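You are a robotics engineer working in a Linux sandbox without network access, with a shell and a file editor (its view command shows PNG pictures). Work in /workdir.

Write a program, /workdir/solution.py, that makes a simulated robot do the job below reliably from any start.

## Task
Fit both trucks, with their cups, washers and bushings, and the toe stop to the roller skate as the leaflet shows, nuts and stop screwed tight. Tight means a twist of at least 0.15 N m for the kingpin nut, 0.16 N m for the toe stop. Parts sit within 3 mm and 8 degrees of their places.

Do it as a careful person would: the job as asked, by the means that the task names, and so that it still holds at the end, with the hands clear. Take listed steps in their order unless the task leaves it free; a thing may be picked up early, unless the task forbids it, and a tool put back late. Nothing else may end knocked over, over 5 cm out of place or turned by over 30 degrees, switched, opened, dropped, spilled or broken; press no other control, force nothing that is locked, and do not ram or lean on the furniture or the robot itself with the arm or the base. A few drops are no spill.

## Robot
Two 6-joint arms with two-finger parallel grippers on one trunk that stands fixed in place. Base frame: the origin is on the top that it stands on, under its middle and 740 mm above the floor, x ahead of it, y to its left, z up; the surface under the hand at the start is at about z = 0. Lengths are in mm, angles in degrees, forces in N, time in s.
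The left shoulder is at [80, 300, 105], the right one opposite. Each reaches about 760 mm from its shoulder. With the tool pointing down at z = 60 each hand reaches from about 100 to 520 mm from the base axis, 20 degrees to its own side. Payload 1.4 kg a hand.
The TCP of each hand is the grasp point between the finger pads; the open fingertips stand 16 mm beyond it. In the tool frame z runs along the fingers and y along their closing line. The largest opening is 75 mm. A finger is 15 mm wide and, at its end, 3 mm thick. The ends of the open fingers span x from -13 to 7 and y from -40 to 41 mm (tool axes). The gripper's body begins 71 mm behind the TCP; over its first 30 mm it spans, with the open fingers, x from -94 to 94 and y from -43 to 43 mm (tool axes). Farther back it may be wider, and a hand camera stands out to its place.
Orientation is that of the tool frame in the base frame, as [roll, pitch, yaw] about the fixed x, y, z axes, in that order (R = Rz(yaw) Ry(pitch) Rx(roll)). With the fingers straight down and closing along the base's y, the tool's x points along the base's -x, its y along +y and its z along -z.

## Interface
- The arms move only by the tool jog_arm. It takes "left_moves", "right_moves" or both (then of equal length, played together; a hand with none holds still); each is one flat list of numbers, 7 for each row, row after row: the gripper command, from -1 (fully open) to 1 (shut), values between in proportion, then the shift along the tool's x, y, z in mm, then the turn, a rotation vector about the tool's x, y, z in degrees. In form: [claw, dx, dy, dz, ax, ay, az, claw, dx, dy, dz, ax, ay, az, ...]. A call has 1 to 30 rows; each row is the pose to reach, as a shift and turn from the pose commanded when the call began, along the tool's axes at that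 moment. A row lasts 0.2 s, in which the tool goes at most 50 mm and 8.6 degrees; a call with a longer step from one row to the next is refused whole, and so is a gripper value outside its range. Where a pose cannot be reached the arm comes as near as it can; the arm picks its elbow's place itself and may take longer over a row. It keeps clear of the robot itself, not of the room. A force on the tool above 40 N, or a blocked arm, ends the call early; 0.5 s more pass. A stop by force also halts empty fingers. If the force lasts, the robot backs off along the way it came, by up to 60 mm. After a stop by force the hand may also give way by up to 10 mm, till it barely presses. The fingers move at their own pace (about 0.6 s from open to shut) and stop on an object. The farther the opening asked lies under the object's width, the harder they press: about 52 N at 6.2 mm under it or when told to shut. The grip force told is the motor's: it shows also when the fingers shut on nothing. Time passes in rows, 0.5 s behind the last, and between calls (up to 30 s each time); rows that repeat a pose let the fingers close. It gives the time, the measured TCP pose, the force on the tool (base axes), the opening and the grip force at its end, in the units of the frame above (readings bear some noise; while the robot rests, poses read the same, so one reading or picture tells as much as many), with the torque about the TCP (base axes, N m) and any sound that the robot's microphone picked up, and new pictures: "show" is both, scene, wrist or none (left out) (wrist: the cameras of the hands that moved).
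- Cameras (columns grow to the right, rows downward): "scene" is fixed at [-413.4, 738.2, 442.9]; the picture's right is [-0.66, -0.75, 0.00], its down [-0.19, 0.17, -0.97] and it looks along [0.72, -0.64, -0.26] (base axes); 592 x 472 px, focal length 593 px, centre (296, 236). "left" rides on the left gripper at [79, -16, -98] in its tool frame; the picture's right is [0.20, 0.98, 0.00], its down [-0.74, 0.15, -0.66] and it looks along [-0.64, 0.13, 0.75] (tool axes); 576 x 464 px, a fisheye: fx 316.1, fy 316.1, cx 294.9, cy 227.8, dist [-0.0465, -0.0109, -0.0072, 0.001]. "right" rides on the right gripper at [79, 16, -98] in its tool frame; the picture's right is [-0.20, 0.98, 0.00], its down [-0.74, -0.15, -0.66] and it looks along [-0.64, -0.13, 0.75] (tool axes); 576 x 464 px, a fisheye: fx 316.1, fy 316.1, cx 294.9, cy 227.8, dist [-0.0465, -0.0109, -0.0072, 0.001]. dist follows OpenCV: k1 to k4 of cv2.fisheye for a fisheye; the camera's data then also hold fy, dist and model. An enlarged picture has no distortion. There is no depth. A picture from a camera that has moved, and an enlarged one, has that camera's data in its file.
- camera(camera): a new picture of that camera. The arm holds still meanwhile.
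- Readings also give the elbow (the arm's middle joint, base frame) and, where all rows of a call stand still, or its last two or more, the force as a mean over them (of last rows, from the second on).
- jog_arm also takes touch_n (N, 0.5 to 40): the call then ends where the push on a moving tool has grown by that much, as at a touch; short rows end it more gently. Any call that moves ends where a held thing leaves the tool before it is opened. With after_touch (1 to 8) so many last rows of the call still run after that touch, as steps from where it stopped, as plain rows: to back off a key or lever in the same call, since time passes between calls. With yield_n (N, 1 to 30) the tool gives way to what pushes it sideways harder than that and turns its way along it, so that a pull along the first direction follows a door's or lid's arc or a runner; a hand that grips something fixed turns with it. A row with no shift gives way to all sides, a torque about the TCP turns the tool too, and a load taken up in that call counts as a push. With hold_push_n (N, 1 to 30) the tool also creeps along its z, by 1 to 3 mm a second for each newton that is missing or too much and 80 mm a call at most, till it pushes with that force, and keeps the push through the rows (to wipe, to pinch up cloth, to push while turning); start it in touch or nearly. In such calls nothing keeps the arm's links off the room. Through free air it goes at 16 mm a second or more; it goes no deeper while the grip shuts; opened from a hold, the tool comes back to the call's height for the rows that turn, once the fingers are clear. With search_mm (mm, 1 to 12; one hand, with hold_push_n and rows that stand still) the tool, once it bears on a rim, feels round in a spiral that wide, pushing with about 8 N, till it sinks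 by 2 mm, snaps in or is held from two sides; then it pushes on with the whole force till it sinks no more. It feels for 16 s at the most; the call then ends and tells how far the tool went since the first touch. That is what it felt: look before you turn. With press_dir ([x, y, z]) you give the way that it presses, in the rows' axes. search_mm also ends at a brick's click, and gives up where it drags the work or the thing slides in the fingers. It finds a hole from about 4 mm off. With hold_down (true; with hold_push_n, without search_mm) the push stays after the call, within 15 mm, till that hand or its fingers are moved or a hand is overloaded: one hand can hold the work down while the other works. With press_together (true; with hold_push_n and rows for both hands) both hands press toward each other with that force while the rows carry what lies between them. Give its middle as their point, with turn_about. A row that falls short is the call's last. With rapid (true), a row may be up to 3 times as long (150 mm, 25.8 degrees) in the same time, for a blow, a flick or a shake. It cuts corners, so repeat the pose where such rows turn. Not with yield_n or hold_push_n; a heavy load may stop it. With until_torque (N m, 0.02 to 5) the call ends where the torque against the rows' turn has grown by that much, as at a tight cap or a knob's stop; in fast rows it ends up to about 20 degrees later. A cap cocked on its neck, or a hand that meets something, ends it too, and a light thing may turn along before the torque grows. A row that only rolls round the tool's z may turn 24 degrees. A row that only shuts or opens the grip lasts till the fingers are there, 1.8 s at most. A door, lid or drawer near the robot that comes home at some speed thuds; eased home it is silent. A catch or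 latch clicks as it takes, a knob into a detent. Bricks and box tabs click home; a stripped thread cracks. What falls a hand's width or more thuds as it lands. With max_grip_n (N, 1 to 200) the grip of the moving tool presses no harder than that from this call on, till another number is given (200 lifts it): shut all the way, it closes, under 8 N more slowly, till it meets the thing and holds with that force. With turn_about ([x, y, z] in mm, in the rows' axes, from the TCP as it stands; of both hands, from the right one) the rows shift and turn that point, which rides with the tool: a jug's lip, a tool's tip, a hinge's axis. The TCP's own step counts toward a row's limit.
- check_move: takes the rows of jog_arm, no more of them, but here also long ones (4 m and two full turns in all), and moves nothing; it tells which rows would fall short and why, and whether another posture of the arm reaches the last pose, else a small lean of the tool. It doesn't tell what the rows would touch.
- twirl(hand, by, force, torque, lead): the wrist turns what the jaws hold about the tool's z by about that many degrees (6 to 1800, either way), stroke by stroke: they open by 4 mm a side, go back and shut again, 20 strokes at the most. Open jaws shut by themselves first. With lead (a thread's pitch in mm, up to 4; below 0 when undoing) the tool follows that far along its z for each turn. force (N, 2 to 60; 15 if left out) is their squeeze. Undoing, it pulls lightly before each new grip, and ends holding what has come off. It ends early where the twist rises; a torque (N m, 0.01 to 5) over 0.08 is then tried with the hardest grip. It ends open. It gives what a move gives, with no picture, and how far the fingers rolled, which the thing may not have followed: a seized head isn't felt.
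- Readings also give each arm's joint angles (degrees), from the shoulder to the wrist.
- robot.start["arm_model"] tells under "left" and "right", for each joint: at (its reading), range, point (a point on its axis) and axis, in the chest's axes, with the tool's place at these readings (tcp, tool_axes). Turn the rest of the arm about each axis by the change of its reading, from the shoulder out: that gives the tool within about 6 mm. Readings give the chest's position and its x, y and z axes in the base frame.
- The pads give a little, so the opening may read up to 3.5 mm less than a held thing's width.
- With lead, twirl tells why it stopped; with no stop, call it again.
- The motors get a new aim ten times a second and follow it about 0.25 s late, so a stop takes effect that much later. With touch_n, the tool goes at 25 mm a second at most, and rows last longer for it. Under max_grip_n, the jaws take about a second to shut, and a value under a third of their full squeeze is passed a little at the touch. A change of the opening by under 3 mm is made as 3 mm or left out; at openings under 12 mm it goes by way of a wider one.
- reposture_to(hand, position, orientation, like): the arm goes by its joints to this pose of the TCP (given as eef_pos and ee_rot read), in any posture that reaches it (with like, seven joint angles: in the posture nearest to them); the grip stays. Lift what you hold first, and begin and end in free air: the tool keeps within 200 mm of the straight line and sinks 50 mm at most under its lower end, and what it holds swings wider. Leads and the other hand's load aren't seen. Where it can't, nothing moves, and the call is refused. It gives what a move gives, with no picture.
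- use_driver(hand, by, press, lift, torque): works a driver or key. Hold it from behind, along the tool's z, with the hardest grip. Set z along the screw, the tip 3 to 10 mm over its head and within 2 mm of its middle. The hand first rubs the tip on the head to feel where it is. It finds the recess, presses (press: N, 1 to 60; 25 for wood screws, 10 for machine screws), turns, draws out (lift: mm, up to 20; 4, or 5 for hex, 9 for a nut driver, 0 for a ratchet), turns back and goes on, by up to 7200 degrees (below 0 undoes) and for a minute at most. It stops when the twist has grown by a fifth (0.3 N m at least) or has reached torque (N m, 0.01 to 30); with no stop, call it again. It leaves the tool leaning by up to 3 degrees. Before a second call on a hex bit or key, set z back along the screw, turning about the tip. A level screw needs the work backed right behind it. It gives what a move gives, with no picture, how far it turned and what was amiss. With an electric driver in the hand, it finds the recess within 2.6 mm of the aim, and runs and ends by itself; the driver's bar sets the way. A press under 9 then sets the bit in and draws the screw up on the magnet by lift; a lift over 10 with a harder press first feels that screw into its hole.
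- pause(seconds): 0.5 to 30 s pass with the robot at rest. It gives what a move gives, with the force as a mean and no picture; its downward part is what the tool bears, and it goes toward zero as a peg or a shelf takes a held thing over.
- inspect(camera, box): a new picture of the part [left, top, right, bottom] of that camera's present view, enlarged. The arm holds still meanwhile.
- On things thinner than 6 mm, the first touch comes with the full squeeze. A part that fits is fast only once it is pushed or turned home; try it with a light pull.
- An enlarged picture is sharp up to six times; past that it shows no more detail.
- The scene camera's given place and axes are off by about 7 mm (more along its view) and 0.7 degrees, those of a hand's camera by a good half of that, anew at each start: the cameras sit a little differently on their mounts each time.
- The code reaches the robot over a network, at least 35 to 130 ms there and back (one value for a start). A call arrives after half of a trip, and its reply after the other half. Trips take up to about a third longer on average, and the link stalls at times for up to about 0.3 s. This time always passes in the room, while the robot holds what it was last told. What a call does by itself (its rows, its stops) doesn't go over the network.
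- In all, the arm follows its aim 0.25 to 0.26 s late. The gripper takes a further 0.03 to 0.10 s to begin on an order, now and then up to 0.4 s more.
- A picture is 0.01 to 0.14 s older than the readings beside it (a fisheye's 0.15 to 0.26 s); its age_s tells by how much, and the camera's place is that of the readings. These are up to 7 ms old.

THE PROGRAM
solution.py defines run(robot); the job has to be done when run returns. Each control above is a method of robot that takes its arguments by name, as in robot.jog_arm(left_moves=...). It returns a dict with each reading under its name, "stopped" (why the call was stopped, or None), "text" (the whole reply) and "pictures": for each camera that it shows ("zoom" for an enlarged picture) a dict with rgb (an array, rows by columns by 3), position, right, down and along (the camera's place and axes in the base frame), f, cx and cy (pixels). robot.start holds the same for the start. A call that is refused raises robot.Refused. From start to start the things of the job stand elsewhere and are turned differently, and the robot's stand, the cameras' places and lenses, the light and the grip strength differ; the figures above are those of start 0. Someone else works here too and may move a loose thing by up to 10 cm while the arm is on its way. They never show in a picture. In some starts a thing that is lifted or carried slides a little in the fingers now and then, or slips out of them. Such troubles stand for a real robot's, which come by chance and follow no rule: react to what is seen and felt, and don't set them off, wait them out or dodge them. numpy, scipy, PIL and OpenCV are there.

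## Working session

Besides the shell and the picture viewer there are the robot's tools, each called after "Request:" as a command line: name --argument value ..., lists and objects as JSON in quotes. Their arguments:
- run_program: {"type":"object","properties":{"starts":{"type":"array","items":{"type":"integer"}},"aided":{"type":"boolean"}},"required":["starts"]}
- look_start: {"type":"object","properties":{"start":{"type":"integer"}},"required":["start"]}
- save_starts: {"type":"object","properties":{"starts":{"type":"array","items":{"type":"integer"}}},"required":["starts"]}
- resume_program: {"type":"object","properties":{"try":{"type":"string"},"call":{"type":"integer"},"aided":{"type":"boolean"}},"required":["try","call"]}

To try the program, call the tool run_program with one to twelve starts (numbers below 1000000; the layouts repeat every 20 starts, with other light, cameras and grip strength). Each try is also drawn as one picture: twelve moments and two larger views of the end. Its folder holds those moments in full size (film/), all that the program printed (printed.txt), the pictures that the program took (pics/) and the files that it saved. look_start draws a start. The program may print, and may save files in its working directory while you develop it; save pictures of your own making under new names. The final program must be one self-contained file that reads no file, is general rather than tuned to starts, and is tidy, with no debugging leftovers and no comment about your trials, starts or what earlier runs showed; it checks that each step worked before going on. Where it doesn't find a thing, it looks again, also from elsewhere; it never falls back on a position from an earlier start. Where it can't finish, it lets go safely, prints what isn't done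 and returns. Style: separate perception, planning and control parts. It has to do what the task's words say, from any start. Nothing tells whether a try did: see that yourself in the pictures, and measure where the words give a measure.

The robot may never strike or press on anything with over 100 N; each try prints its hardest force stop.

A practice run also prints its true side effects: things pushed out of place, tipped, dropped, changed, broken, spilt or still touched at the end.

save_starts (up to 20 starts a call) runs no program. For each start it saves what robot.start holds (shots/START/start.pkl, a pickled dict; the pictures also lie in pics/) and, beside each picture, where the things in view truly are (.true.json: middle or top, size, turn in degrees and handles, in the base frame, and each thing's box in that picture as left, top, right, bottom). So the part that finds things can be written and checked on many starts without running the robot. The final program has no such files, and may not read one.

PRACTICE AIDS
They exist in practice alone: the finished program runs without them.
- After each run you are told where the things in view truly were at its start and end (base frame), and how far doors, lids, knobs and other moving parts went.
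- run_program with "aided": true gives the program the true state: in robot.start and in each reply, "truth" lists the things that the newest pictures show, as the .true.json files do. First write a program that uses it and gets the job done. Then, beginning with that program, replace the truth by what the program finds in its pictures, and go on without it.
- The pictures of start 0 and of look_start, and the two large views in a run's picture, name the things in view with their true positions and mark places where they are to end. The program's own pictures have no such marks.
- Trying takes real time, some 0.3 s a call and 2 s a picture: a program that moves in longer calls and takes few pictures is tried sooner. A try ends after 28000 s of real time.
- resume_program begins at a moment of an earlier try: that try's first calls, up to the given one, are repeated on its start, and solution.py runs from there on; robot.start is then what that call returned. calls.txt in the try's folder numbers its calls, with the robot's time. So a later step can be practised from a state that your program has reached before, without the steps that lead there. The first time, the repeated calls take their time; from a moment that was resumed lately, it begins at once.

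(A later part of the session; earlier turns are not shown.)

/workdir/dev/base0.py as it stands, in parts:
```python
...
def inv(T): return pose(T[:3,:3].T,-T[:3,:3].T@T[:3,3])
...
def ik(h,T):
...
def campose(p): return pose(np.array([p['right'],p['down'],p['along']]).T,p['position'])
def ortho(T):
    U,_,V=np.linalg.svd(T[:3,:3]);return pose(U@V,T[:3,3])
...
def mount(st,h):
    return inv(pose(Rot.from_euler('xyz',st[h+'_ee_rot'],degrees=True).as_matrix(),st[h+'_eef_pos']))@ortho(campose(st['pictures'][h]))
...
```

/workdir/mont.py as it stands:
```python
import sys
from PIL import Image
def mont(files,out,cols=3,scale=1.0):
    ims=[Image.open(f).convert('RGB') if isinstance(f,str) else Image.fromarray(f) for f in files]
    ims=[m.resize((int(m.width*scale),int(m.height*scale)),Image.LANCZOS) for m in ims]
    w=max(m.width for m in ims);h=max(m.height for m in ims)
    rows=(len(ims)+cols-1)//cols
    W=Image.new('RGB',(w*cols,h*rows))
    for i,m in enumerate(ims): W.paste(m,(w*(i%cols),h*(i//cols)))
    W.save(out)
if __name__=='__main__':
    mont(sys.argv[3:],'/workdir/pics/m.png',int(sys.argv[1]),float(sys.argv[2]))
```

View /workdir/pics/m.png

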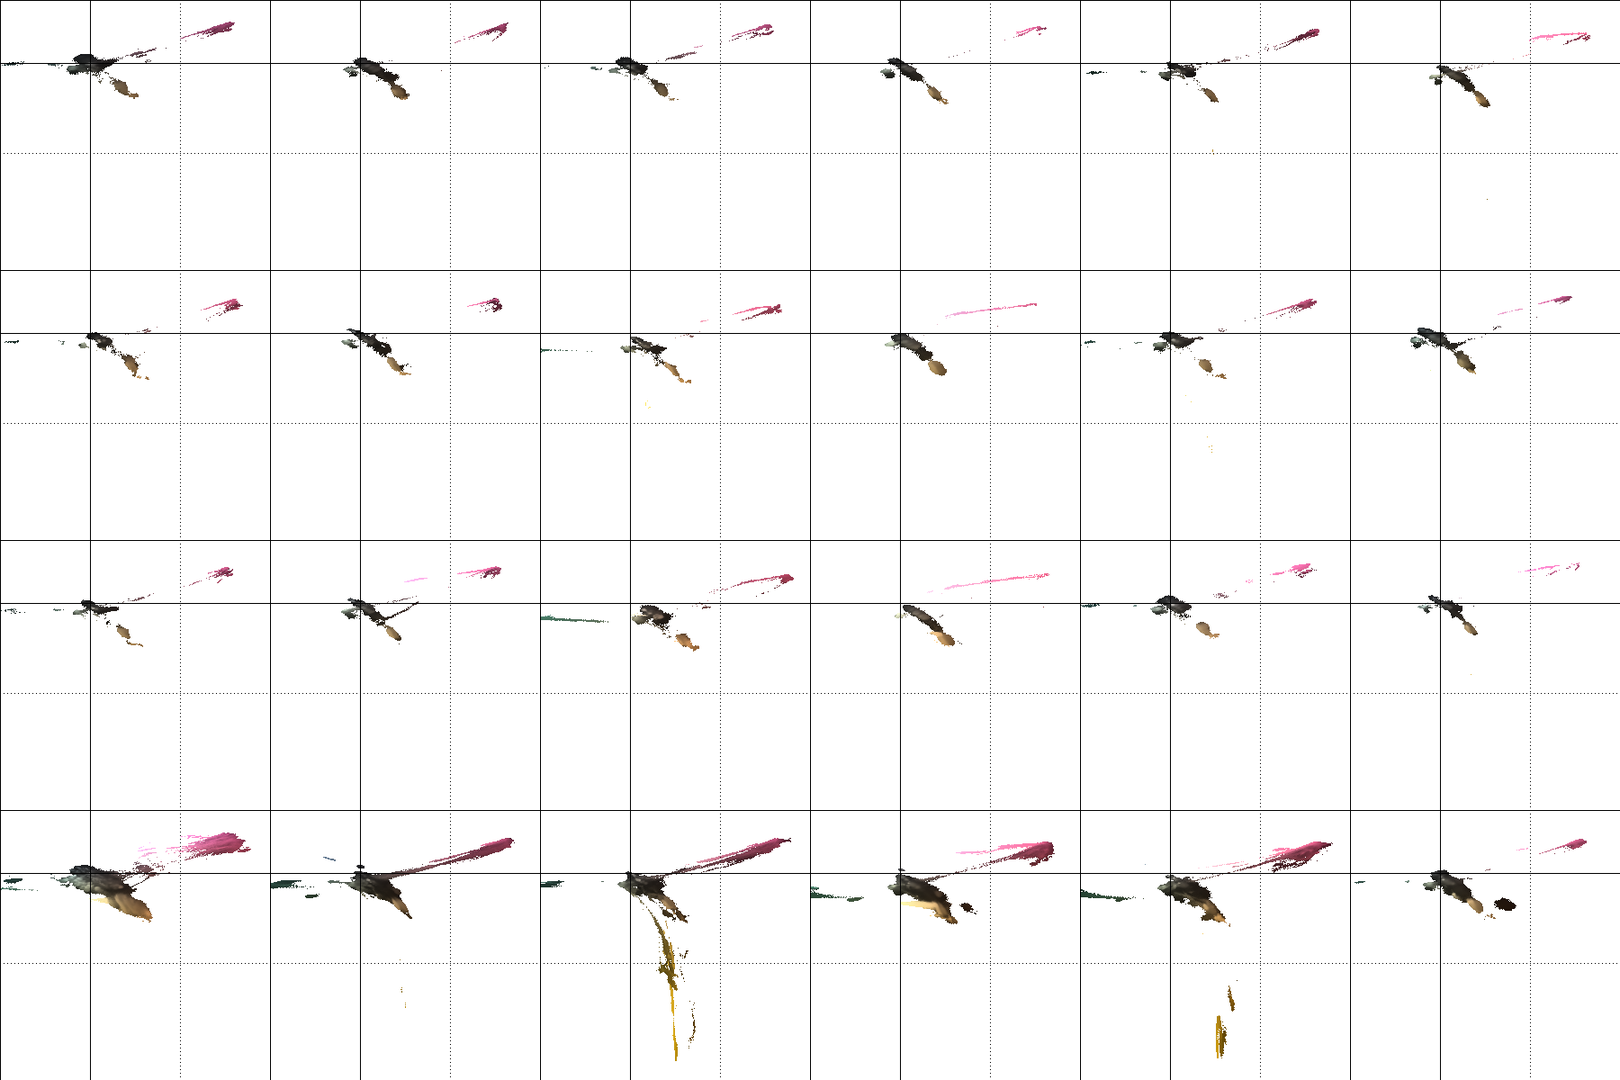

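```bash
mkdir -p /workdir/src && cd /workdir && cat > src/a_geometry.py <<'EOF'
"""Fits the trucks and the toe stop to a roller skate with two arms.

Lengths are in mm and angles in degrees. A pose is a 4 x 4 matrix, and a twist is a
rotation vector followed by a shift. The file has five parts: geometry, the shapes
of the job, perception, planning and control.
"""
import itertools

import cv2
import numpy as np
from scipy.spatial import ConvexHull
from scipy.spatial.transform import Rotation

# ======================================================================================
# Geometry
# ======================================================================================

EX, EY, EZ = np.eye(3)
DEG = np.pi / 180


def norm(v):
    return np.linalg.norm(v, axis=-1)


def unit(v):
    v = np.asarray(v, float)
    return v / np.maximum(norm(v)[..., None], 1e-12)


def angle_between(a, b):
    return np.arccos(np.clip((unit(a) * unit(b)).sum(-1), -1, 1)) / DEG


def rot(vector):
    return Rotation.from_rotvec(np.asarray(vector, float) * DEG).as_matrix()


def rotvec(R):
    return Rotation.from_matrix(R).as_rotvec() / DEG


def rot_onto(a, b):
    """The smallest rotation that takes direction a to direction b."""
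    axis = np.cross(unit(a), unit(b))
    if norm(axis) < 1e-9:
        axis = np.cross(a, EX if abs(unit(a)[0]) < 0.9 else EY)
    return rot(unit(axis) * angle_between(a, b))


def pose(R, p=(0, 0, 0)):
    T = np.zeros(np.broadcast_shapes(np.shape(R)[:-2], np.shape(p)[:-1]) + (4, 4))
    T[..., :3, :3], T[..., :3, 3], T[..., 3, 3] = R, p, 1
    return T


def shift(p):
    return pose(np.eye(3), p)


def turn(vector, about=(0, 0, 0)):
    R = rot(vector)
    return pose(R, about - R @ np.asarray(about, float))


def inverse(T):
    R = np.swapaxes(T[..., :3, :3], -1, -2)
    return pose(R, -(R @ T[..., :3, 3:])[..., 0])


def apply(T, points):
    return np.asarray(points, float) @ T[:3, :3].T + T[:3, 3]


def from_twist(v):
    v = np.asarray(v, float)
    return pose(rot(v[..., :3]), v[..., 3:])


def to_twist(T):
    return np.concatenate([rotvec(T[..., :3, :3]), T[..., :3, 3]], -1)


def heading(degrees):
    a = np.asarray(degrees, float) * DEG
    return np.stack([np.cos(a), np.sin(a), np.zeros_like(a)], -1)


def spread(a, b, step):
    """Evenly spaced points on the line from a to b, and the line's direction at each."""
    count = int(norm(b - a) / step + 0.5)
    t = (np.arange(count)[:, None] + 0.5) / max(count, 1)
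    return a + t * (b - a), np.tile(unit(b - a), (count, 1))


class Lathe:
    """A solid of revolution about z.

    The profile lists (r, z) counter-clockwise. Of its corners, those in `rims` show as
    lines on the surface; the others show only where they bound the outline.
    """

    def __init__(self, paint, profile, rims=(), at=np.eye(4), weight=1.0):
        self.paint, self.rims, self.at, self.weight = paint, rims, at, weight
        self.profile = np.array(profile, float)
        run = np.diff(self.profile, axis=0)
        self.normals = unit(np.c_[run[:, 1], -run[:, 0]])
        r, z = self.profile.T
        self.middle = EZ * (z.min() + z.max()) / 2
        self.bound = np.hypot(r, z - self.middle[2]).max()

    def edges(self, eye, step):
        P, N = self.profile, self.normals
        side, bearing = np.hypot(*eye[:2]) + 1e-9, np.arctan2(eye[1], eye[0])
        level = N[:, 0] * P[:-1, 0] + N[:, 1] * (P[:-1, 1] - eye[2])
        found = []
        for i, (r, z) in enumerate(P[:-1]):
            if r > 0:
                a = np.linspace(0, 2 * np.pi, max(int(2 * np.pi * r / step), 8), endpoint=False)
                before, after = (N[k, 0] * side * np.cos(a) > level[k] for k in (i - 1, i))
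                out = heading((a[before | after if i in self.rims else before ^ after] + bearing) / DEG)
                found.append((out * r + EZ * z, out[:, [1, 0, 2]] * [-1, 1, 0]))
            if abs(level[i]) < abs(N[i, 0]) * side:
                half = np.arccos(level[i] / (N[i, 0] * side))
                for out in heading(np.array([bearing - half, bearing + half]) / DEG):
                    found.append(spread(out * r + EZ * z, out * P[i + 1, 0] + EZ * P[i + 1, 1], step))
        return found

    def depth(self, eye, rays):
        nearest = np.full(len(rays), np.inf)
        dd, od, oo = (rays[:, :2] ** 2).sum(1), rays[:, :2] @ eye[:2], eye[:2] @ eye[:2]
        dz = rays[:, 2]
        with np.errstate(all="ignore"):
            for (r0, z0), (r1, z1) in zip(self.profile, self.profile[1:]):
                if z0 == z1:
                    t = (z0 - eye[2]) / dz
                    rr = oo + t * (2 * od + t * dd)
                    hits = [(t, (rr - r0 * r0) * (rr - r1 * r1) <= 0)]
                else:
                    k = (r1 - r0) / (z1 - z0)
                    r = r0 + k * (eye[2] - z0)
                    a, b = dd - (k * dz) ** 2, od - r * k * dz
                    root = np.sqrt(b * b - a * (oo - r * r))
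                    hits = [(t, (eye[2] + t * dz - z0) * (eye[2] + t * dz - z1) <= 0)
                            for t in ((-b - root) / a, (root - b) / a)]
                for t, inside in hits:
                    nearest = np.where(inside & (t > 0) & (t < nearest), t, nearest)
        return nearest


class Block:
    """The convex hull of some corners. Folds sharper than `crease` degrees show as lines."""

    def __init__(self, paint, corners, crease=60.0, at=np.eye(4), weight=1.0):
        self.paint, self.at, self.weight = paint, at, weight
        self.corners = np.array(corners, float)
        hull = ConvexHull(self.corners)
        self.planes = np.unique(hull.equations.round(6), axis=0)
        self.folds = []
        for i, (triangle, neighbours) in enumerate(zip(hull.simplices, hull.neighbors)):
            for k, j in enumerate(neighbours):
                bend = angle_between(hull.equations[i, :3], hull.equations[j, :3])
                if i < j and bend > 0.5:
                    ends = self.corners[np.delete(triangle, k)]
                    self.folds.append((ends, hull.equations[[i, j]], bend > crease))
        self.middle = self.corners.mean(0)
        self.bound = norm(self.corners - self.middle).max()

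    def edges(self, eye, step):
        found = []
        for ends, planes, sharp in self.folds:
            facing = (planes[:, :3] @ eye + planes[:, 3] > 0).sum()
            if facing == 1 or (sharp and facing == 2):
                found.append(spread(*ends, step))
        return found

    def depth(self, eye, rays):
        slope = rays @ self.planes[:, :3].T
        with np.errstate(all="ignore"):
            t = -(self.planes[:, :3] @ eye + self.planes[:, 3]) / slope
        enter = np.where(slope < 0, t, -np.inf).max(1)
        leave = np.where(slope >= 0, t, np.inf).min(1)
        return np.where((enter <= leave) & (enter > 0), enter, np.inf)


def prism(outline, bottom, top):
    return [(x, y, z) for x, y in outline for z in (bottom, top)]


def box(low, high):
    return list(itertools.product(*zip(low, high)))


def rod(radius, bottom, top):
    return [(0, bottom), (radius, bottom), (radius, top), (0, top)]
EOF
cat > src/c_fit.py <<'EOF'


# ======================================================================================
# Perception
# ======================================================================================

def ramp(x, zero, one):
    return np.clip((x - zero) / (one - zero), 0, 1)


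def likeness(paint, rg, gb, grey):
    """How well colours (log red/green, log green/blue, brightness) suit a paint, from 0 to 1."""
    if paint == "yellow":
        return ramp(gb - 0.5 * rg, 0.38, 0.6) * ramp(rg, -0.15, -0.03)
    if paint == "pink":
        return ramp(rg - gb, 0.2, 0.45) * ramp(gb, 0.05, -0.05)
    if paint == "teal":
        return ramp(rg, -0.17, -0.3)
    if paint == "mat":
        return ramp(rg - 0.4 * gb, -0.02, -0.06) * ramp(rg, -0.26, -0.18) * ramp(gb, 0.4, 0.28)
    if paint == "wood":
        return ramp(rg + gb, 0.18, 0.36) * ramp(gb, 0.08, 0.18) * ramp(gb - 0.5 * rg, 0.6, 0.4)
    if paint == "sole":
        return ramp(gb, 0.04, 0.12) * ramp(gb, 0.6, 0.45) * ramp(rg, -0.12, -0.04) * ramp(grey, 40, 70)
    plain = ramp(np.hypot(rg - 0.03, gb - 0.06), 0.5, 0.25)
    if paint == "white":
        return plain * ramp(grey, 40, 80) * ramp(rg - 0.4 * gb, -0.11, -0.06) * ramp(rg + gb, 0.48, 0.36)
    if paint == "black":
        return plain * ramp(grey, 170, 100)
    if paint == "steel":
        return np.maximum(plain, 0.5)
    return np.ones_like(rg)


class Frame:
    """A pose relative to a parent frame. With a covariance, fits may move it."""

    def __init__(self, T, sigma=None, parent=None):
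        self.T, self.prior, self.parent = T.copy(), T.copy(), parent
        self.cov = np.diag(np.square(sigma)) if np.ndim(sigma) == 1 else sigma

    def chain(self):
        return [self] + (self.parent.chain() if self.parent else [])

    @property
    def world(self):
        return self.parent.world @ self.T if self.parent else self.T


class Lens:
    """Maps between points in the camera's axes and pixels."""

    def __init__(self, data):
        self.focal = np.array([data["f"], data.get("fy", data["f"])], float)
        self.centre = np.array([data["cx"], data["cy"]], float) - 0.5
        self.size = np.array(data["rgb"].shape[1::-1])
        self.dist = data["dist"] if data.get("model") == "fisheye" else None

    def _bend(self, theta):
        return theta * np.polyval(np.r_[self.dist[::-1], 1], theta ** 2)

    def pixels(self, X):
        if self.dist is None:
            return self.centre + self.focal * X[..., :2] / np.maximum(X[..., 2:], 1e-3)
        side = norm(X[..., :2])[..., None] + 1e-9
        theta = np.minimum(np.arctan2(side, X[..., 2:]), 1.4)
        return self.centre + self.focal * self._bend(theta) * X[..., :2] / side

    def rays(self, uv):
        xy = (np.asarray(uv, float) - self.centre) / self.focal
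        if self.dist is None:
            return unit(np.concatenate([xy, np.ones_like(xy[..., :1])], -1))
        table = np.linspace(0, 1.4, 1000)
        theta = np.interp(norm(xy), self._bend(table), table)[..., None]
        return np.concatenate([unit(xy) * np.sin(theta), np.cos(theta)], -1)

    def shows(self, X, margin=4):
        uv = self.pixels(X)
        inside = ((uv > margin) & (uv < self.size - 1 - margin)).all(-1) & (X[..., 2] > 0)
        return inside if self.dist is None else inside & (unit(X)[..., 2] > 0.6)


class Picture(Lens):
    """A picture with the frame of its camera and that camera's colour cast."""

    def __init__(self, data, camera, cast=(0.0, 0.0)):
        super().__init__(data)
        self.camera, self.cast = camera, cast
        self.rgb = cv2.GaussianBlur(np.asarray(data["rgb"], np.float32), (0, 0), 0.8)

    def colours(self, rgb):
        logs = np.log(rgb + 8)
        return (logs[..., 0] - logs[..., 1] - self.cast[0],
                logs[..., 1] - logs[..., 2] - self.cast[1], rgb.mean(-1))

    def sample(self, uv):
        uv = uv.astype(np.float32)
        return cv2.remap(self.rgb, uv[..., 0], uv[..., 1], cv2.INTER_LINEAR,
                         borderMode=cv2.BORDER_REPLICATE)

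    def project(self, points):
        return self.pixels(apply(inverse(self.camera.world), points))

    def on_level(self, uv, z):
        """Where the rays of these pixels meet the level plane at height z."""
        C = self.camera.world
        rays = self.rays(uv) @ C[:3, :3].T
        return C[:3, 3] + rays * (z - C[2, 3]) / np.minimum(rays[..., 2:], -1e-3)


def solids_of(scene):
    """A scene lists (shape, frame), and a shape lists solids."""
    return [(solid, frame, frame.world @ solid.at) for shape, frame in scene for solid in shape]


def cast_rays(solids, eye, rays):
    """Depth and index of the first solid that each ray meets (-1 for none)."""
    nearest, which = np.full(len(rays), np.inf), np.full(len(rays), -1)
    for index, (solid, _, T) in enumerate(solids):
        toward = apply(T, solid.middle) - eye
        near = np.flatnonzero(toward @ toward - (rays @ toward) ** 2 <= solid.bound ** 2)
        if len(near):
            depth = solid.depth((eye - T[:3, 3]) @ T[:3, :3], rays[near] @ T[:3, :3])
            closer = depth < nearest[near]
            nearest[near[closer]], which[near[closer]] = depth[closer], index
    return nearest, which


class Outline:
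    """The edges that a scene should show in a picture, and the real edges found near them."""

    def __init__(self, picture, scene, spacing=6.0):
        self.picture, self.solids = picture, solids_of(scene)
        C = picture.camera.world
        eye, R = C[:3, 3], C[:3, :3]
        rows = [np.zeros((0, 7))]
        for index, (solid, _, T) in enumerate(self.solids):
            if solid.weight > 0:
                local = (eye - T[:3, 3]) @ T[:3, :3]
                step = spacing * norm(local - solid.middle) / picture.focal[0]
                rows += [np.c_[apply(T, points), along @ T[:3, :3].T, np.full(len(points), index)]
                         for points, along in solid.edges(local, step)]
        rows = np.concatenate(rows)
        rows = rows[picture.shows((rows[:, :3] - eye) @ R)]
        sight = rows[:, :3] - eye
        rows = rows[cast_rays(self.solids, eye, unit(sight))[0] > norm(sight) - 0.4]
        self.points, self.owner = rows[:, :3], rows[:, 6].astype(int)
        self.uv = picture.project(self.points)
        self.along = unit(picture.project(self.points + 0.01 * rows[:, 3:6]) - self.uv)
        self.across = self.along[:, ::-1] * [-1, 1]
        self.gain = np.stack([((picture.project(self.points + 0.01 * e) - self.uv) * self.across).sum(1)
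                              for e in np.eye(3)], 1) / 0.01
        paints = np.array([solid.paint for solid, _, _ in self.solids] + ["any"])
        self.sides = [paints[cast_rays(self.solids, eye, picture.rays(self.uv + s * self.across) @ R.T)[1]]
                      for s in (-2.5, 2.5)]
        self.weight = np.array([solid.weight for solid, _, _ in self.solids])[self.owner]

    def of(self, frame):
        """Which edge points ride on this frame."""
        return np.array([frame in own.chain() for _, own, _ in self.solids])[self.owner]

    def jacobian(self, frames):
        blocks = []
        for frame in frames:
            W = frame.world
            sign = self.of(frame).astype(float) - (frame in self.picture.camera.chain())
            gain = self.gain @ W[:3, :3] * sign[:, None]
            blocks += [np.cross(apply(inverse(W), self.points), gain) * DEG, gain]
        return np.hstack(blocks)

    def search(self, reach, keep=4):
        """Offsets (pixels) and merits of the best few edges across each model edge."""
        if not len(self.uv):
            return np.zeros((0, keep)), np.zeros((0, keep))
        steps = np.arange(-reach - 4, reach + 5)
        line = self.uv[:, None] + steps[:, None] * self.across[:, None]
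        left, mid, right = (self.picture.sample(line + s * self.along[:, None]) for s in (-1.5, 0, 1.5))
        rgb = (left + mid + right) / 3
        slope = norm(rgb[:, 4:-2] - rgb[:, 2:-4]) / 2
        askew = norm(right - left)[:, 4:-4] / 3
        before, here, after = slope[:, :-2], slope[:, 1:-1], slope[:, 2:]
        contrast = here / (1.2 + 0.02 * rgb[:, 4:-4].mean(-1))
        merit = (here > before) * (here >= after) * ramp(askew / (here + 1e-6), 0.7, 0.3)
        merit = merit * contrast ** 2 / (contrast ** 2 + 2) * (0.75 + 0.25 * np.minimum(contrast / 10, 1))
        colours = self.picture.colours(rgb)
        for first, second in set(zip(*self.sides)):
            rows = (self.sides[0] == first) & (self.sides[1] == second)
            one, two = ([c[rows, span] for c in colours] for span in (slice(1, -7), slice(7, -1)))
            for paint, other, own, beyond in ((first, second, one, two), (second, first, two, one)):
                merit[rows] *= 0.15 + 0.85 * likeness(paint, *own)
                if paint != other and paint in ("yellow", "pink"):
                    merit[rows] *= 1 - 0.7 * likeness(paint, *beyond)
        offset = steps[4:-4] + 0.5 * (before - after) / np.minimum(before - 2 * here + after, -1e-6)
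        best = np.argsort(-merit, axis=1)[:, :keep]
        return np.take_along_axis(offset, best, 1).clip(-999, 999), np.take_along_axis(merit, best, 1)


class Fit:
    """Moves frames until the scenes' edges lie on those of the pictures.

    `views` lists (picture, scene). Each round draws the edges anew, searches across them as
    far as `reaches` says, and solves from several seeds within the frames' covariances.
    """

    def __init__(self, views, frames, reaches=(16, 5), seeds=12, spacing=6.0):
        self.frames = frames
        size = 6 * len(frames)
        stiffness = np.zeros((size, size))
        for i, frame in enumerate(frames):
            stiffness[6 * i:6 * i + 6, 6 * i:6 * i + 6] = np.linalg.inv(frame.cov)
        for reach in reaches:
            self.outlines = [Outline(picture, scene, spacing) for picture, scene in views]
            J = np.vstack([o.jacobian(frames) for o in self.outlines])
            found = [o.search(reach) for o in self.outlines]
            offsets, merits = (np.vstack(part) for part in zip(*found))
            weight = np.concatenate([o.weight for o in self.outlines])
            strayed = np.concatenate([to_twist(inverse(f.prior) @ f.T) for f in frames])
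            step = self._solve(J, offsets, merits, weight, stiffness, strayed, reach, seeds)
            for frame, twist in zip(frames, step.reshape(-1, 6)):
                frame.T = frame.T @ from_twist(twist)
            seeds = max(seeds // 3, 1)
        self.cov = np.linalg.inv(self.information + stiffness)

    def _solve(self, J, offsets, merits, weight, stiffness, strayed, reach, seeds):
        rng = np.random.default_rng(0)
        within = stiffness + J.T @ J / (max(len(J), 1) * (0.35 * reach) ** 2)
        x = rng.standard_normal((seeds, len(strayed))) @ np.linalg.cholesky(np.linalg.inv(within)).T
        x[:2] = 0
        first = np.full(seeds, max(reach / 6, 1.2))
        first[0] = max(reach / 2.5, 1.2)
        for t in np.r_[np.linspace(0, 1, 9), 1, 1]:
            blur = (first ** (1 - t) * 0.8 ** t)[:, None]
            miss = offsets - (x @ J.T)[..., None]
            pull = merits * np.exp(-0.5 * (miss / blur[..., None]) ** 2)
            total = pull.sum(-1)
            trust = 0.5 * weight / (total + 0.3) / blur ** 2
            H = (J.T * (trust * total)[:, None]) @ J
            g = (trust * (pull * miss).sum(-1)) @ J - (x + strayed) @ stiffness
            x = x + np.linalg.solve(H + stiffness, g[..., None])[..., 0]
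        score = 0.5 * np.log1p(total / 0.3) @ weight - 0.5 * ((x + strayed) @ stiffness * (x + strayed)).sum(1)
        best = score.argmax()
        self.information = H[best]
        hits = (merits * np.exp(-0.5 * (miss[best] / 1.3) ** 2)).max(-1)
        for outline, part in zip(self.outlines, np.split(hits, np.cumsum([len(o.uv) for o in self.outlines]))):
            outline.hits = part
        return x[best]

    def support(self, frame, view=None):
        """The share of this frame's edges that the pictures (or one of them) confirm."""
        outlines = self.outlines if view is None else [self.outlines[view]]
        hits = np.concatenate([(o.hits * o.weight)[o.of(frame)] for o in outlines])
        return hits.sum() / (sum(o.weight[o.of(frame)].sum() for o in outlines) + 5)

    def covariance(self, frame):
        i = 6 * self.frames.index(frame)
        return self.cov[i:i + 6, i:i + 6]
EOF
cat > dev/viz.py <<'EOF'
def overlay(o,scale=1):
    im=cv2.resize(o.picture.rgb.clip(0,255).astype(np.uint8),None,fx=scale,fy=scale,interpolation=cv2.INTER_CUBIC)
    hits=getattr(o,'hits',np.ones(len(o.uv)))
    for u,a,h in zip(o.uv,o.along,hits):
        p=(u+0.5)*scale-0.5
        cv2.line(im,tuple(((p-a*1.2*scale)*16).astype(int).tolist()),tuple(((p+a*1.2*scale)*16).astype(int).tolist()),(0,255,255) if h>0.3 else (255,0,0),1,cv2.LINE_AA,4)
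    return im
EOF
cat > t8.py <<'EOF'
import sys;sys.path.insert(0,'dev')
import base0 as b0,pickle,glob,time
from mont import mont
for f in ('src/a_geometry.py','src/c_fit.py','dev/viz.py'): exec(open(f).read())
L=pickle.load(open('runs/006_start2/log.pkl','rb'))
files=sorted(f for f in glob.glob('runs/006_start2/pics/*.png') if '000_' not in f)
E=[e for e in L[1:] if e['pics']]
M={h:b0.mount(dict(L[0]['r'],pictures=L[0]['pics']),h) for h in b0.SG}
bench=[Block('wood',box((-500,-900,-30),(400,900,0)),weight=0),Block('mat',box((-125,-330,0),(125,330,12))),Block('black',box((-60,-80,12),(60,110,20)),weight=0.0),Block('teal',box((-35,-100,120),(35,100,200))+box((-30,20,30),(30,80,40)),weight=0)]
ring=lambda R,r,h:[(r,-h/2),(R,-h/2),(R,h/2),(r,h/2),(r,-h/2)]
scene=[(bench,Frame(shift([368,18,0])))]
for p in ([275,218,18],[328,339,18],[426,-349,6]): scene.append(([Lathe('yellow',ring(10.5,4.7,12),(2,),weight=.5)],Frame(shift(p))))
for p in ([240,44,17.5],[258,158,17.5]): scene.append(([Lathe('yellow',ring(11,4.7,11),(2,),weight=.5)],Frame(shift(p))))
for y in (263,318,-227,-282): scene.append(([Lathe('steel',ring(12,4.7,2.4),())],Frame(shift([273,y,23.3]))))
for p in ([358,264,42],[468,264,42],[358,-238,42],[468,-238,42]): scene.append(([Lathe('pink',[(0,-15),(22,-15),(25,-12),(25,12),(22,15),(0,15)],weight=0.)],Frame(pose(rot([0,90,0]),p))))
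fing=[Block('black',[(x,s*y,z) for x,y,z in ((5,37.5,16),(-2,37.5,16),(5,40,16),(-2,40,16),(5,37.5,-71),(-90,37.5,-71),(5,62,-71),(-90,62,-71))],weight=0) for s in (-1,1)]+[Block('black',box((-94,-50,-110),(8,50,-68)),weight=0)]
ims=[];res=[]
for e,f in zip(E,files):
    h=list(e['pics'])[0]
    if h=='zoom': continue
    p=dict(e['pics'][h],rgb=cv2.imread(f)[...,::-1]);T=b0.ortho(b0.campose(p))@inverse(M[h])
    tool=Frame(T@turn([0,2,1] if h=='left' else [-1,0,4]),[2,2,2,5,5,5]);pic=Picture(p,Frame(M[h],parent=tool))
    t=time.time();fit=Fit([(pic,scene+[(fing,tool)])],[tool],(30,12,4),12,4);dt=time.time()-t
    sd=np.sqrt(np.diag(fit.cov));s=fit.support(scene[0][1])
    res.append(dict(f=f,h=h,T=T,Tt=tool.T,H=fit.information,s=s))
    if sd[3:].max()<0.6 and s>0.5: print(f[-13:-4],'%.2f'%s,b0.ik(h,T).round(),to_twist(inverse(T)@tool.T).round(1))
    ims.append(overlay(fit.outlines[0]))
print(dt)
pickle.dump(res,open('res8.pkl','wb'))
mont([ims[i] for i in (7,14,30,36,45,50)],'pics/m.png',3,1)
EOF
python3 t8.py
```

```text
/028_left 0.81 [  8.   7. 104.  72.  91.  -2.] [-0.2  2.3  1.3 -2.7  7.   3.4]
/035_left 0.78 [ -5.   7. 104.  73.  88.  -7.] [ 0.   2.1  1.5 -4.1  1.8  2.6]
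/042_left 0.77 [ 18. -31. 134.  45.  83. -57.] [2.9 2.2 0.7 8.  5.  5.9]
/054_left 0.61 [  0. -34. 134.  47.  84. -75.] [2.4 1.1 1.1 6.6 0.1 9.4]
/074_left 0.51 [ -15.   -9.  114.   84.   63. -100.] [ 1.7 -0.1  0.5 -0.2  6.8  5.8]
152_right 0.55 [ 15.   2. 110.  68.  90.   1.] [-1.4 -0.   5.4  5.5  6.1  5.6]
164_right 0.55 [  8. -21. 121.  61.  55. -40.] [-0.9 -0.8  4.7  6.8  7.8  0.8]
192_right 0.82 [ 10.   8.  97.  79.  53. -26.] [-1.9  0.1  5.4  0.5  2.  -1.2]
196_right 0.69 [ 10. -14. 108.  72.  78. -34.] [-1.4 -0.3  5.   5.7  5.4  3.4]
0.056672096252441406
```

View /workdir/pics/m.png

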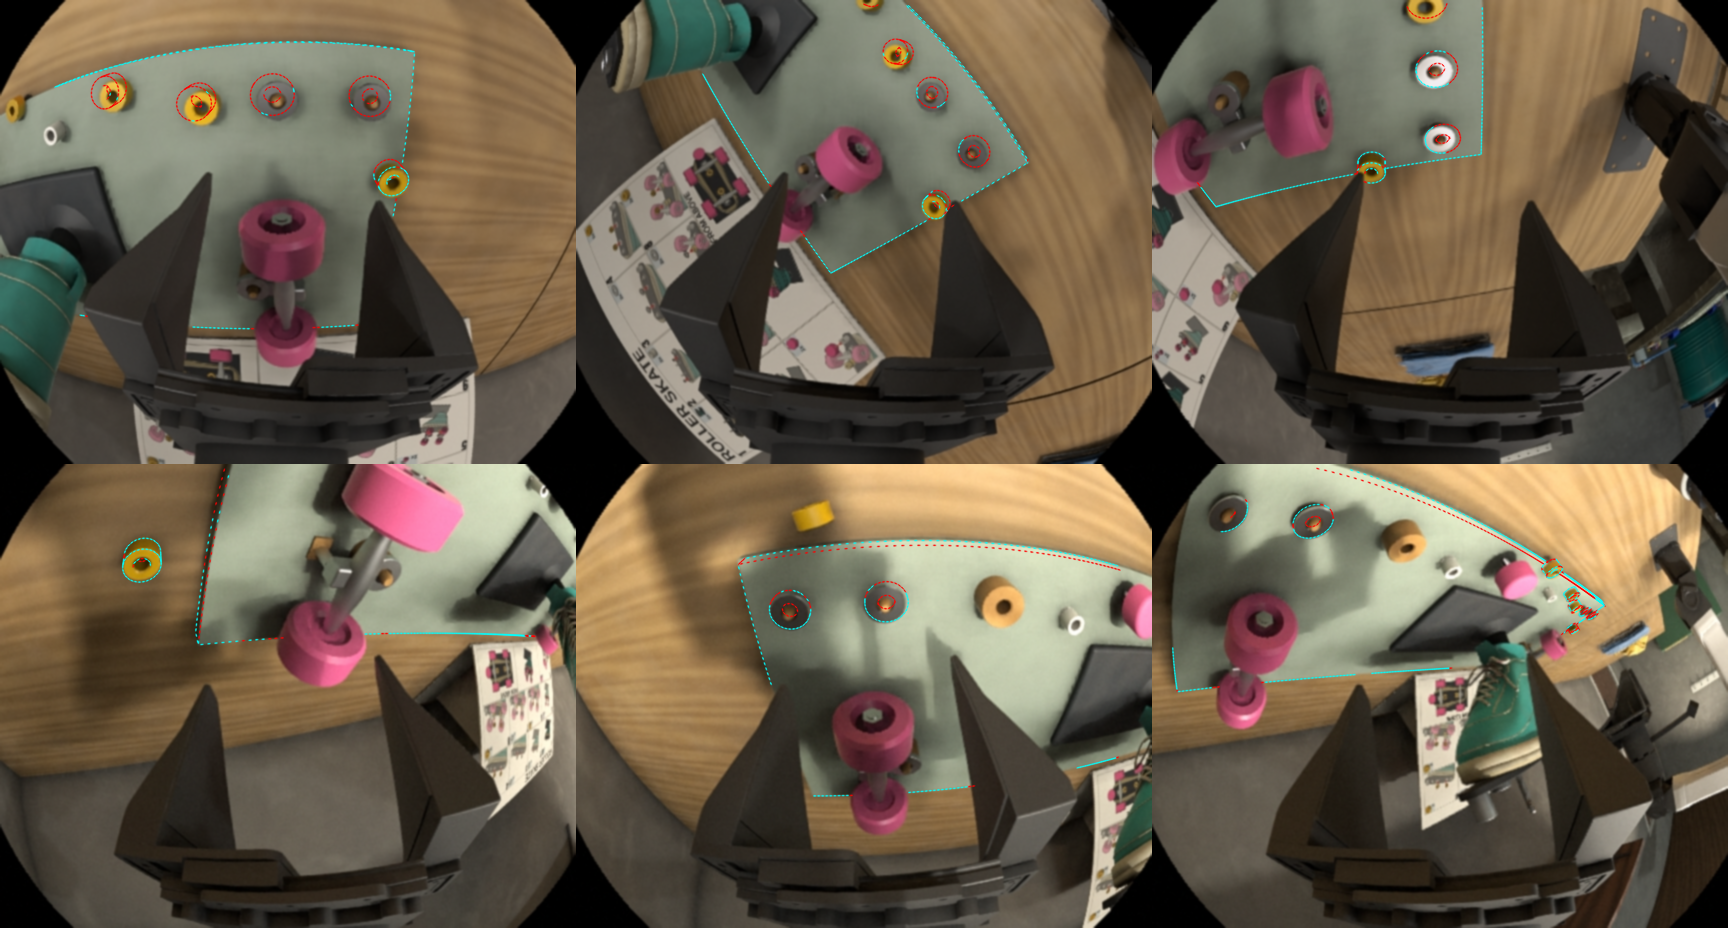

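```bash
cd /workdir && cat > dev/bundle.py <<'EOF'
from scipy.spatial import cKDTree
def bundle(views,build,P,free,sched,spacing=5,sig=3.0,verbose=True):
    """views: list of (picture,[frames],extra); build(P)-> function(view)->scene"""
    frames=[]
    for v in views:
        for f in v[1]:
            if f not in frames: frames.append(f)
    k=len(free);n=k+6*len(frames);P0=dict(P)
    for reach,blurs in sched:
        mk=build(P);pert=[build({**P,a:P[a]+1e-3}) for a in free];D=[]
        for v in views:
            o=Outline(v[0],mk(v),spacing)
            if len(o.uv)<3: o.hits=np.zeros(len(o.uv));D.append((o,None,None,None,None));continue
            Js=np.zeros((len(o.uv),k));eye=v[0].camera.world[:3,3]
            for j,m in enumerate(pert):
                for idx,((s0,_,T0),(s1,_,T1)) in enumerate(zip(o.solids,solids_of(m(v)))):
                    g=lambda s:s.profile if isinstance(s,Lathe) else s.corners
                    rows=np.flatnonzero(o.owner==idx)
                    if not len(rows) or (np.array_equal(g(s0),g(s1)) and np.array_equal(T0,T1)): continue
                    loc=(eye-T1[:3,3])@T1[:3,:3];ed=s1.edges(loc,spacing*norm(loc-s1.middle)/v[0].focal[0])
                    Q=apply(T1,np.concatenate([e[0] for e in ed]));d,i=cKDTree(Q).query(o.points[rows])
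                    Js[rows,j]=np.where(d<0.02,((Q[i]-o.points[rows])*o.gain[rows]).sum(1)/1e-3,0)
            cols=np.r_[np.arange(k),np.concatenate([k+6*frames.index(f)+np.arange(6) for f in v[1]]) if v[1] else []].astype(int)
            D.append((o,np.hstack([Js]+([o.jacobian(v[1])] if v[1] else [])),cols)+o.search(reach))
        K=np.zeros((n,n));K[:k,:k]=np.eye(k)/sig**2
        for i,f in enumerate(frames): K[k+6*i:k+6*i+6,k+6*i:k+6*i+6]=np.linalg.inv(f.cov)
        st=np.concatenate([[P[a]-P0[a] for a in free]]+[to_twist(inverse(f.prior)@f.T) for f in frames]);x=np.zeros(n)
        for blur in blurs:
            H=K.copy();g=-K@(x+st)
            for o,J,cols,off,mer in D:
                if J is None: continue
                miss=off-(J@x[cols])[:,None];pull=mer*np.exp(-.5*(miss/blur)**2);tot=pull.sum(1);tr=.5*o.weight/(tot+.3)/blur**2
                o.H=(J.T*(tr*tot))@J
                H[np.ix_(cols,cols)]+=o.H;g[cols]+=(tr*(pull*miss).sum(1))@J;o.hits=(mer*np.exp(-.5*(miss/1.3)**2)).max(1)
            x+=np.linalg.solve(H,g)
        for j,a in enumerate(free): P[a]+=x[j]
        for i,f in enumerate(frames): f.T=f.T@from_twist(x[k+6*i:k+6*i+6])
    sd=np.sqrt(np.diag(np.linalg.inv(H)))
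    if verbose: print(' '.join('%s=%.2f(%.2f)'%(a,P[a],sd[j]) for j,a in enumerate(free)),'| support %.3f'%np.mean(np.concatenate([d[0].hits for d in D])))
    return [d[0] for d in D]
EOF
cat > t9.py <<'EOF'
exec(open('t8.py').read().split("bench=")[0]);exec(open('dev/bundle.py').read())
P=dict(mx0=-127.5,mx1=127.5,my0=-333,my1=333,sx0=-60,sx1=60,sy0=-80,sy1=110,sz=20,sc=3,wr=25,ww=15,wc=3,wc2=3,wy=246,wz=42,wx=55,hx=-95,hy=-175,hr=14,hz=28,hi=5)
def build(P):
    g=type('g',(),P)
    c=g.sc;o=[(g.sx0+c,g.sy0),(g.sx1-c,g.sy0),(g.sx1,g.sy0+c),(g.sx1,g.sy1-c),(g.sx1-c,g.sy1),(g.sx0+c,g.sy1),(g.sx0,g.sy1-c),(g.sx0,g.sy0+c)]
    bench=[Block('wood',box((-500,-900,-30),(400,900,0)),weight=0),Block('mat',box((g.mx0,g.my0,0),(g.mx1,g.my1,12))),Block('black',prism(o,12,g.sz),crease=99),Block('teal',box((-35,-100,120),(35,100,200))+box((-30,20,30),(30,80,40)),weight=0),Lathe('wood',[(g.hi,12),(g.hr,12),(g.hr,g.hz),(g.hi,g.hz),(g.hi,12)],(3,),shift([g.hx,g.hy,0]))]
    ring=lambda R,r,h:[(r,-h/2),(R,-h/2),(R,h/2),(r,h/2),(r,-h/2)]
    scene=[(bench,Frame(shift([368,18,0])))]
    for f in bush: scene.append(([Lathe('yellow',ring(10.5,4.7,12),(2,),weight=.5)],f))
    for y in (263,318,-227,-282): scene.append(([Lathe('steel',ring(12,4.7,2.4),())],Frame(shift([273,y,23.3]))))
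    for sx in (-1,1):
      for sy in (-1,1): scene.append(([Lathe('pink',[(0,-g.ww),(g.wr-g.wc,-g.ww),(g.wr,g.wc2-g.ww),(g.wr,g.ww-g.wc2),(g.wr-g.wc,g.ww),(0,g.ww)])],Frame(pose(rot([0,90,0]),[413+sx*g.wx,18+sy*g.wy,g.wz]))))
    return lambda v:scene+[(fing,v[1][0])]
bush=[Frame(shift(p),[.01,.01,.01,.3,.3,.01]) for p in ([275,218,18],[328,339,18],[426,-349,6],[240,44,17.5],[258,158,17.5])]
fing=[Block('black',[(x,s*y,z) for x,y,z in ((5,37.5,16),(-2,37.5,16),(5,40,16),(-2,40,16),(5,37.5,-71),(-90,37.5,-71),(5,62,-71),(-90,62,-71))],weight=0) for s in (-1,1)]+[Block('black',box((-94,-50,-110),(8,50,-68)),weight=0)]
views=[]
for e,f in zip(E,files):
    h=list(e['pics'])[0]
    if h=='zoom':
        views.append((Picture(dict(e['pics'][h],rgb=cv2.imread(f)[...,::-1]),views[-1][0].camera),views[-1][1],None));continue
    p=dict(e['pics'][h],rgb=cv2.imread(f)[...,::-1]);T=b0.ortho(b0.campose(p))@inverse(M[h])
    tool=Frame(T@turn([0,2,1] if h=='left' else [-1,0,4.5]),[1.5,1.5,1.5,4,4,4]);pic=Picture(p,Frame(M[h],parent=tool))
    views.append((pic,[tool]+bush,(f,h,T)))
main=[v for v in views if v[2]]
for it in range(2):
    mk=build(P)
    for v in main: Fit([(v[0],mk(v))],v[1][:1],(25,10),16,4)
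    O=bundle(main,build,P,list(P),[(10,[4,3,2,2]),(5,[1.5,1,1])])
O=bundle(views,build,P,list(P),[(8,[3,2,2]),(4,[1.5,1,.8])])
res=[]
for v,o in zip(views,O):
    if not v[2]: res[-1]['H']=res[-1]['H']+(o.H[len(P):len(P)+6,len(P):len(P)+6] if hasattr(o,'H') else 0);continue
    f,h,T=v[2];H=o.H[len(P):len(P)+6,len(P):len(P)+6];res.append(dict(f=f,h=h,T=T,Tt=v[1][0].T,H=H,s=o.hits.mean()))
for r in res:
    if np.sqrt(np.diag(np.linalg.inv(r['H']+1e-4*np.eye(6))))[3:].max()<0.3: print(r['f'][-13:-4],'%.2f'%r['s'],b0.ik(r['h'],r['T']).round(),to_twist(inverse(r['T'])@r['Tt']).round(1))
pickle.dump(res,open('res8.pkl','wb'))
O=[o for v,o in zip(views,O) if v[2]]
mont([overlay(O[i]) for i in (7,14,30,36,45,50)],'pics/m.png',3,1)
EOF
time python3 t9.py
```

```text
mx0=-129.62(0.06) mx1=128.92(0.17) my0=-329.63(0.11) my1=329.81(0.09) sx0=-59.90(0.49) sx1=59.81(0.45) sy0=-78.28(0.49) sy1=109.91(0.48) sz=21.11(0.19) sc=1.37(0.49) wr=26.91(0.04) ww=14.77(0.09) wc=2.83(0.16) wc2=3.04(0.13) wy=246.37(0.08) wz=41.54(0.10) wx=54.88(0.05) hx=-94.93(0.10) hy=-174.29(0.12) hr=13.86(0.06) hz=29.44(0.20) hi=4.97(0.10) | support 0.543
mx0=-129.69(0.06) mx1=129.04(0.16) my0=-329.36(0.11) my1=330.04(0.09) sx0=-58.13(0.38) sx1=58.50(0.37) sy0=-76.63(0.39) sy1=108.41(0.38) sz=20.79(0.18) sc=-0.46(0.38) wr=26.89(0.04) ww=14.87(0.10) wc=2.96(0.19) wc2=3.03(0.13) wy=246.71(0.08) wz=41.56(0.10) wx=54.93(0.05) hx=-94.96(0.10) hy=-173.98(0.12) hr=13.93(0.06) hz=29.24(0.20) hi=4.96(0.10) | support 0.544
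mx0=-130.12(0.03) mx1=128.95(0.10) my0=-329.49(0.08) my1=330.01(0.06) sx0=-58.86(0.06) sx1=58.49(0.13) sy0=-76.99(0.14) sy1=108.58(0.11) sz=21.16(0.13) sc=-0.92(0.32) wr=26.90(0.03) ww=14.94(0.05) wc=2.99(0.10) wc2=3.08(0.08) wy=246.37(0.05) wz=41.60(0.06) wx=54.88(0.03) hx=-94.91(0.05) hy=-173.77(0.09) hr=14.08(0.03) hz=29.33(0.11) hi=4.95(0.03) | support 0.534
/002_left 0.58 [-10.  33.  70.  83.  76.  40.] [-1.9  1.5  0.9  2.9 -1.5 -2.5]
/006_left 0.63 [  6.   4. 102.  51.  89.   3.] [-0.6  2.7  1.3  5.   3.3  0.4]
/009_left 0.51 [  6. -24. 139.  17.  91.   5.] [-0.6  2.7  1.7  8.8  2.9  3.3]
/013_left 0.54 [ -8.  16.  92.  57.  66. -42.] [ 1.3  2.3  0.5  2.8 -0.5 -0. ]
/016_left 0.49 [-10.  28.  77.  74.  52. -83.] [1.8 1.  0.1 1.1 0.7 0.2]
/020_left 0.60 [  5.  38.  57.  84.  83. -54.] [ 1.6  1.9  1.   3.4  2.7 -2.1]
/024_left 0.61 [-0. 27. 73. 83. 93. 68.] [-2.3  0.6  1.5  2.9  0.3 -1.9]
/028_left 0.63 [  8.   7. 104.  72.  91.  -2.] [-0.3  2.9  1.2  1.2  3.  -4.2]
/031_left 0.49 [  8. -42. 143.  42.  81. -34.] [1.  2.7 1.2 7.6 0.6 2.3]
/035_left 0.66 [ -5.   7. 104.  73.  88.  -7.] [-0.   2.4  1.4  1.2 -0.2 -4.7]
/038_left 0.42 [-10. -41. 141.  46.  70. -49.] [ 1.6  2.2  0.8  5.1 -1.6  2.1]
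/042_left 0.60 [ 18. -31. 134.  45.  83. -57.] [ 1.9  2.   1.   8.3 -0.5  1.3]
/044_left 0.64 [-2. 18. 91. 83. 66. -8.] [-0.4  2.2  0.6  0.2 -0.1 -4.6]
/054_left 0.56 [  0. -34. 134.  47.  84. -75.] [ 2.3  1.2  1.2  4.5 -2.   1.9]
/070_left 0.54 [ 46. -35. 136.  42. 100.  28.] [-1.8  2.4  2.1  6.7 10.4  3.1]
/077_left 0.69 [  4.   9. 102.  80.  55.  -0.] [-0.7  1.7  0.1 -0.3  1.9 -4.4]
116_right 0.39 [ 11. -23. 139.  16.  93.  12.] [-0.   0.9  5.4  4.5  9.4  1.5]
119_right 0.42 [ -6.  18.  90.  58.  66. -34.] [ 0.1 -0.4  5.3  7.  10.9 -2.9]
122_right 0.46 [  0.  37.  62.  81.  68. -58.] [-0.3 -1.2  4.7  2.  10.2  5.3]
125_right 0.47 [ 16.  35.  63.  80.  93. -53.] [-0.8 -1.   5.   1.2 11.   5. ]
133_right 0.57 [ 20.   9. 100.  73.  90.   9.] [-1.7  0.   4.8  7.7  8.5  3.3]
152_right 0.46 [ 15.   2. 110.  68.  90.   1.] [-1.7 -0.3  5.1  8.4  7.1  2.8]
154_right 0.58 [15.  7. 99. 76. 87. 41.] [-1.5  0.5  4.9  7.3  8.7  1.6]
167_right 0.57 [ 12. -17. 123.  46.  87.  46.] [-1.3  0.7  4.9  6.7  7.1 -0.3]
real	0m25.540s
user	0m26.247s
sys	0m0.584s
```

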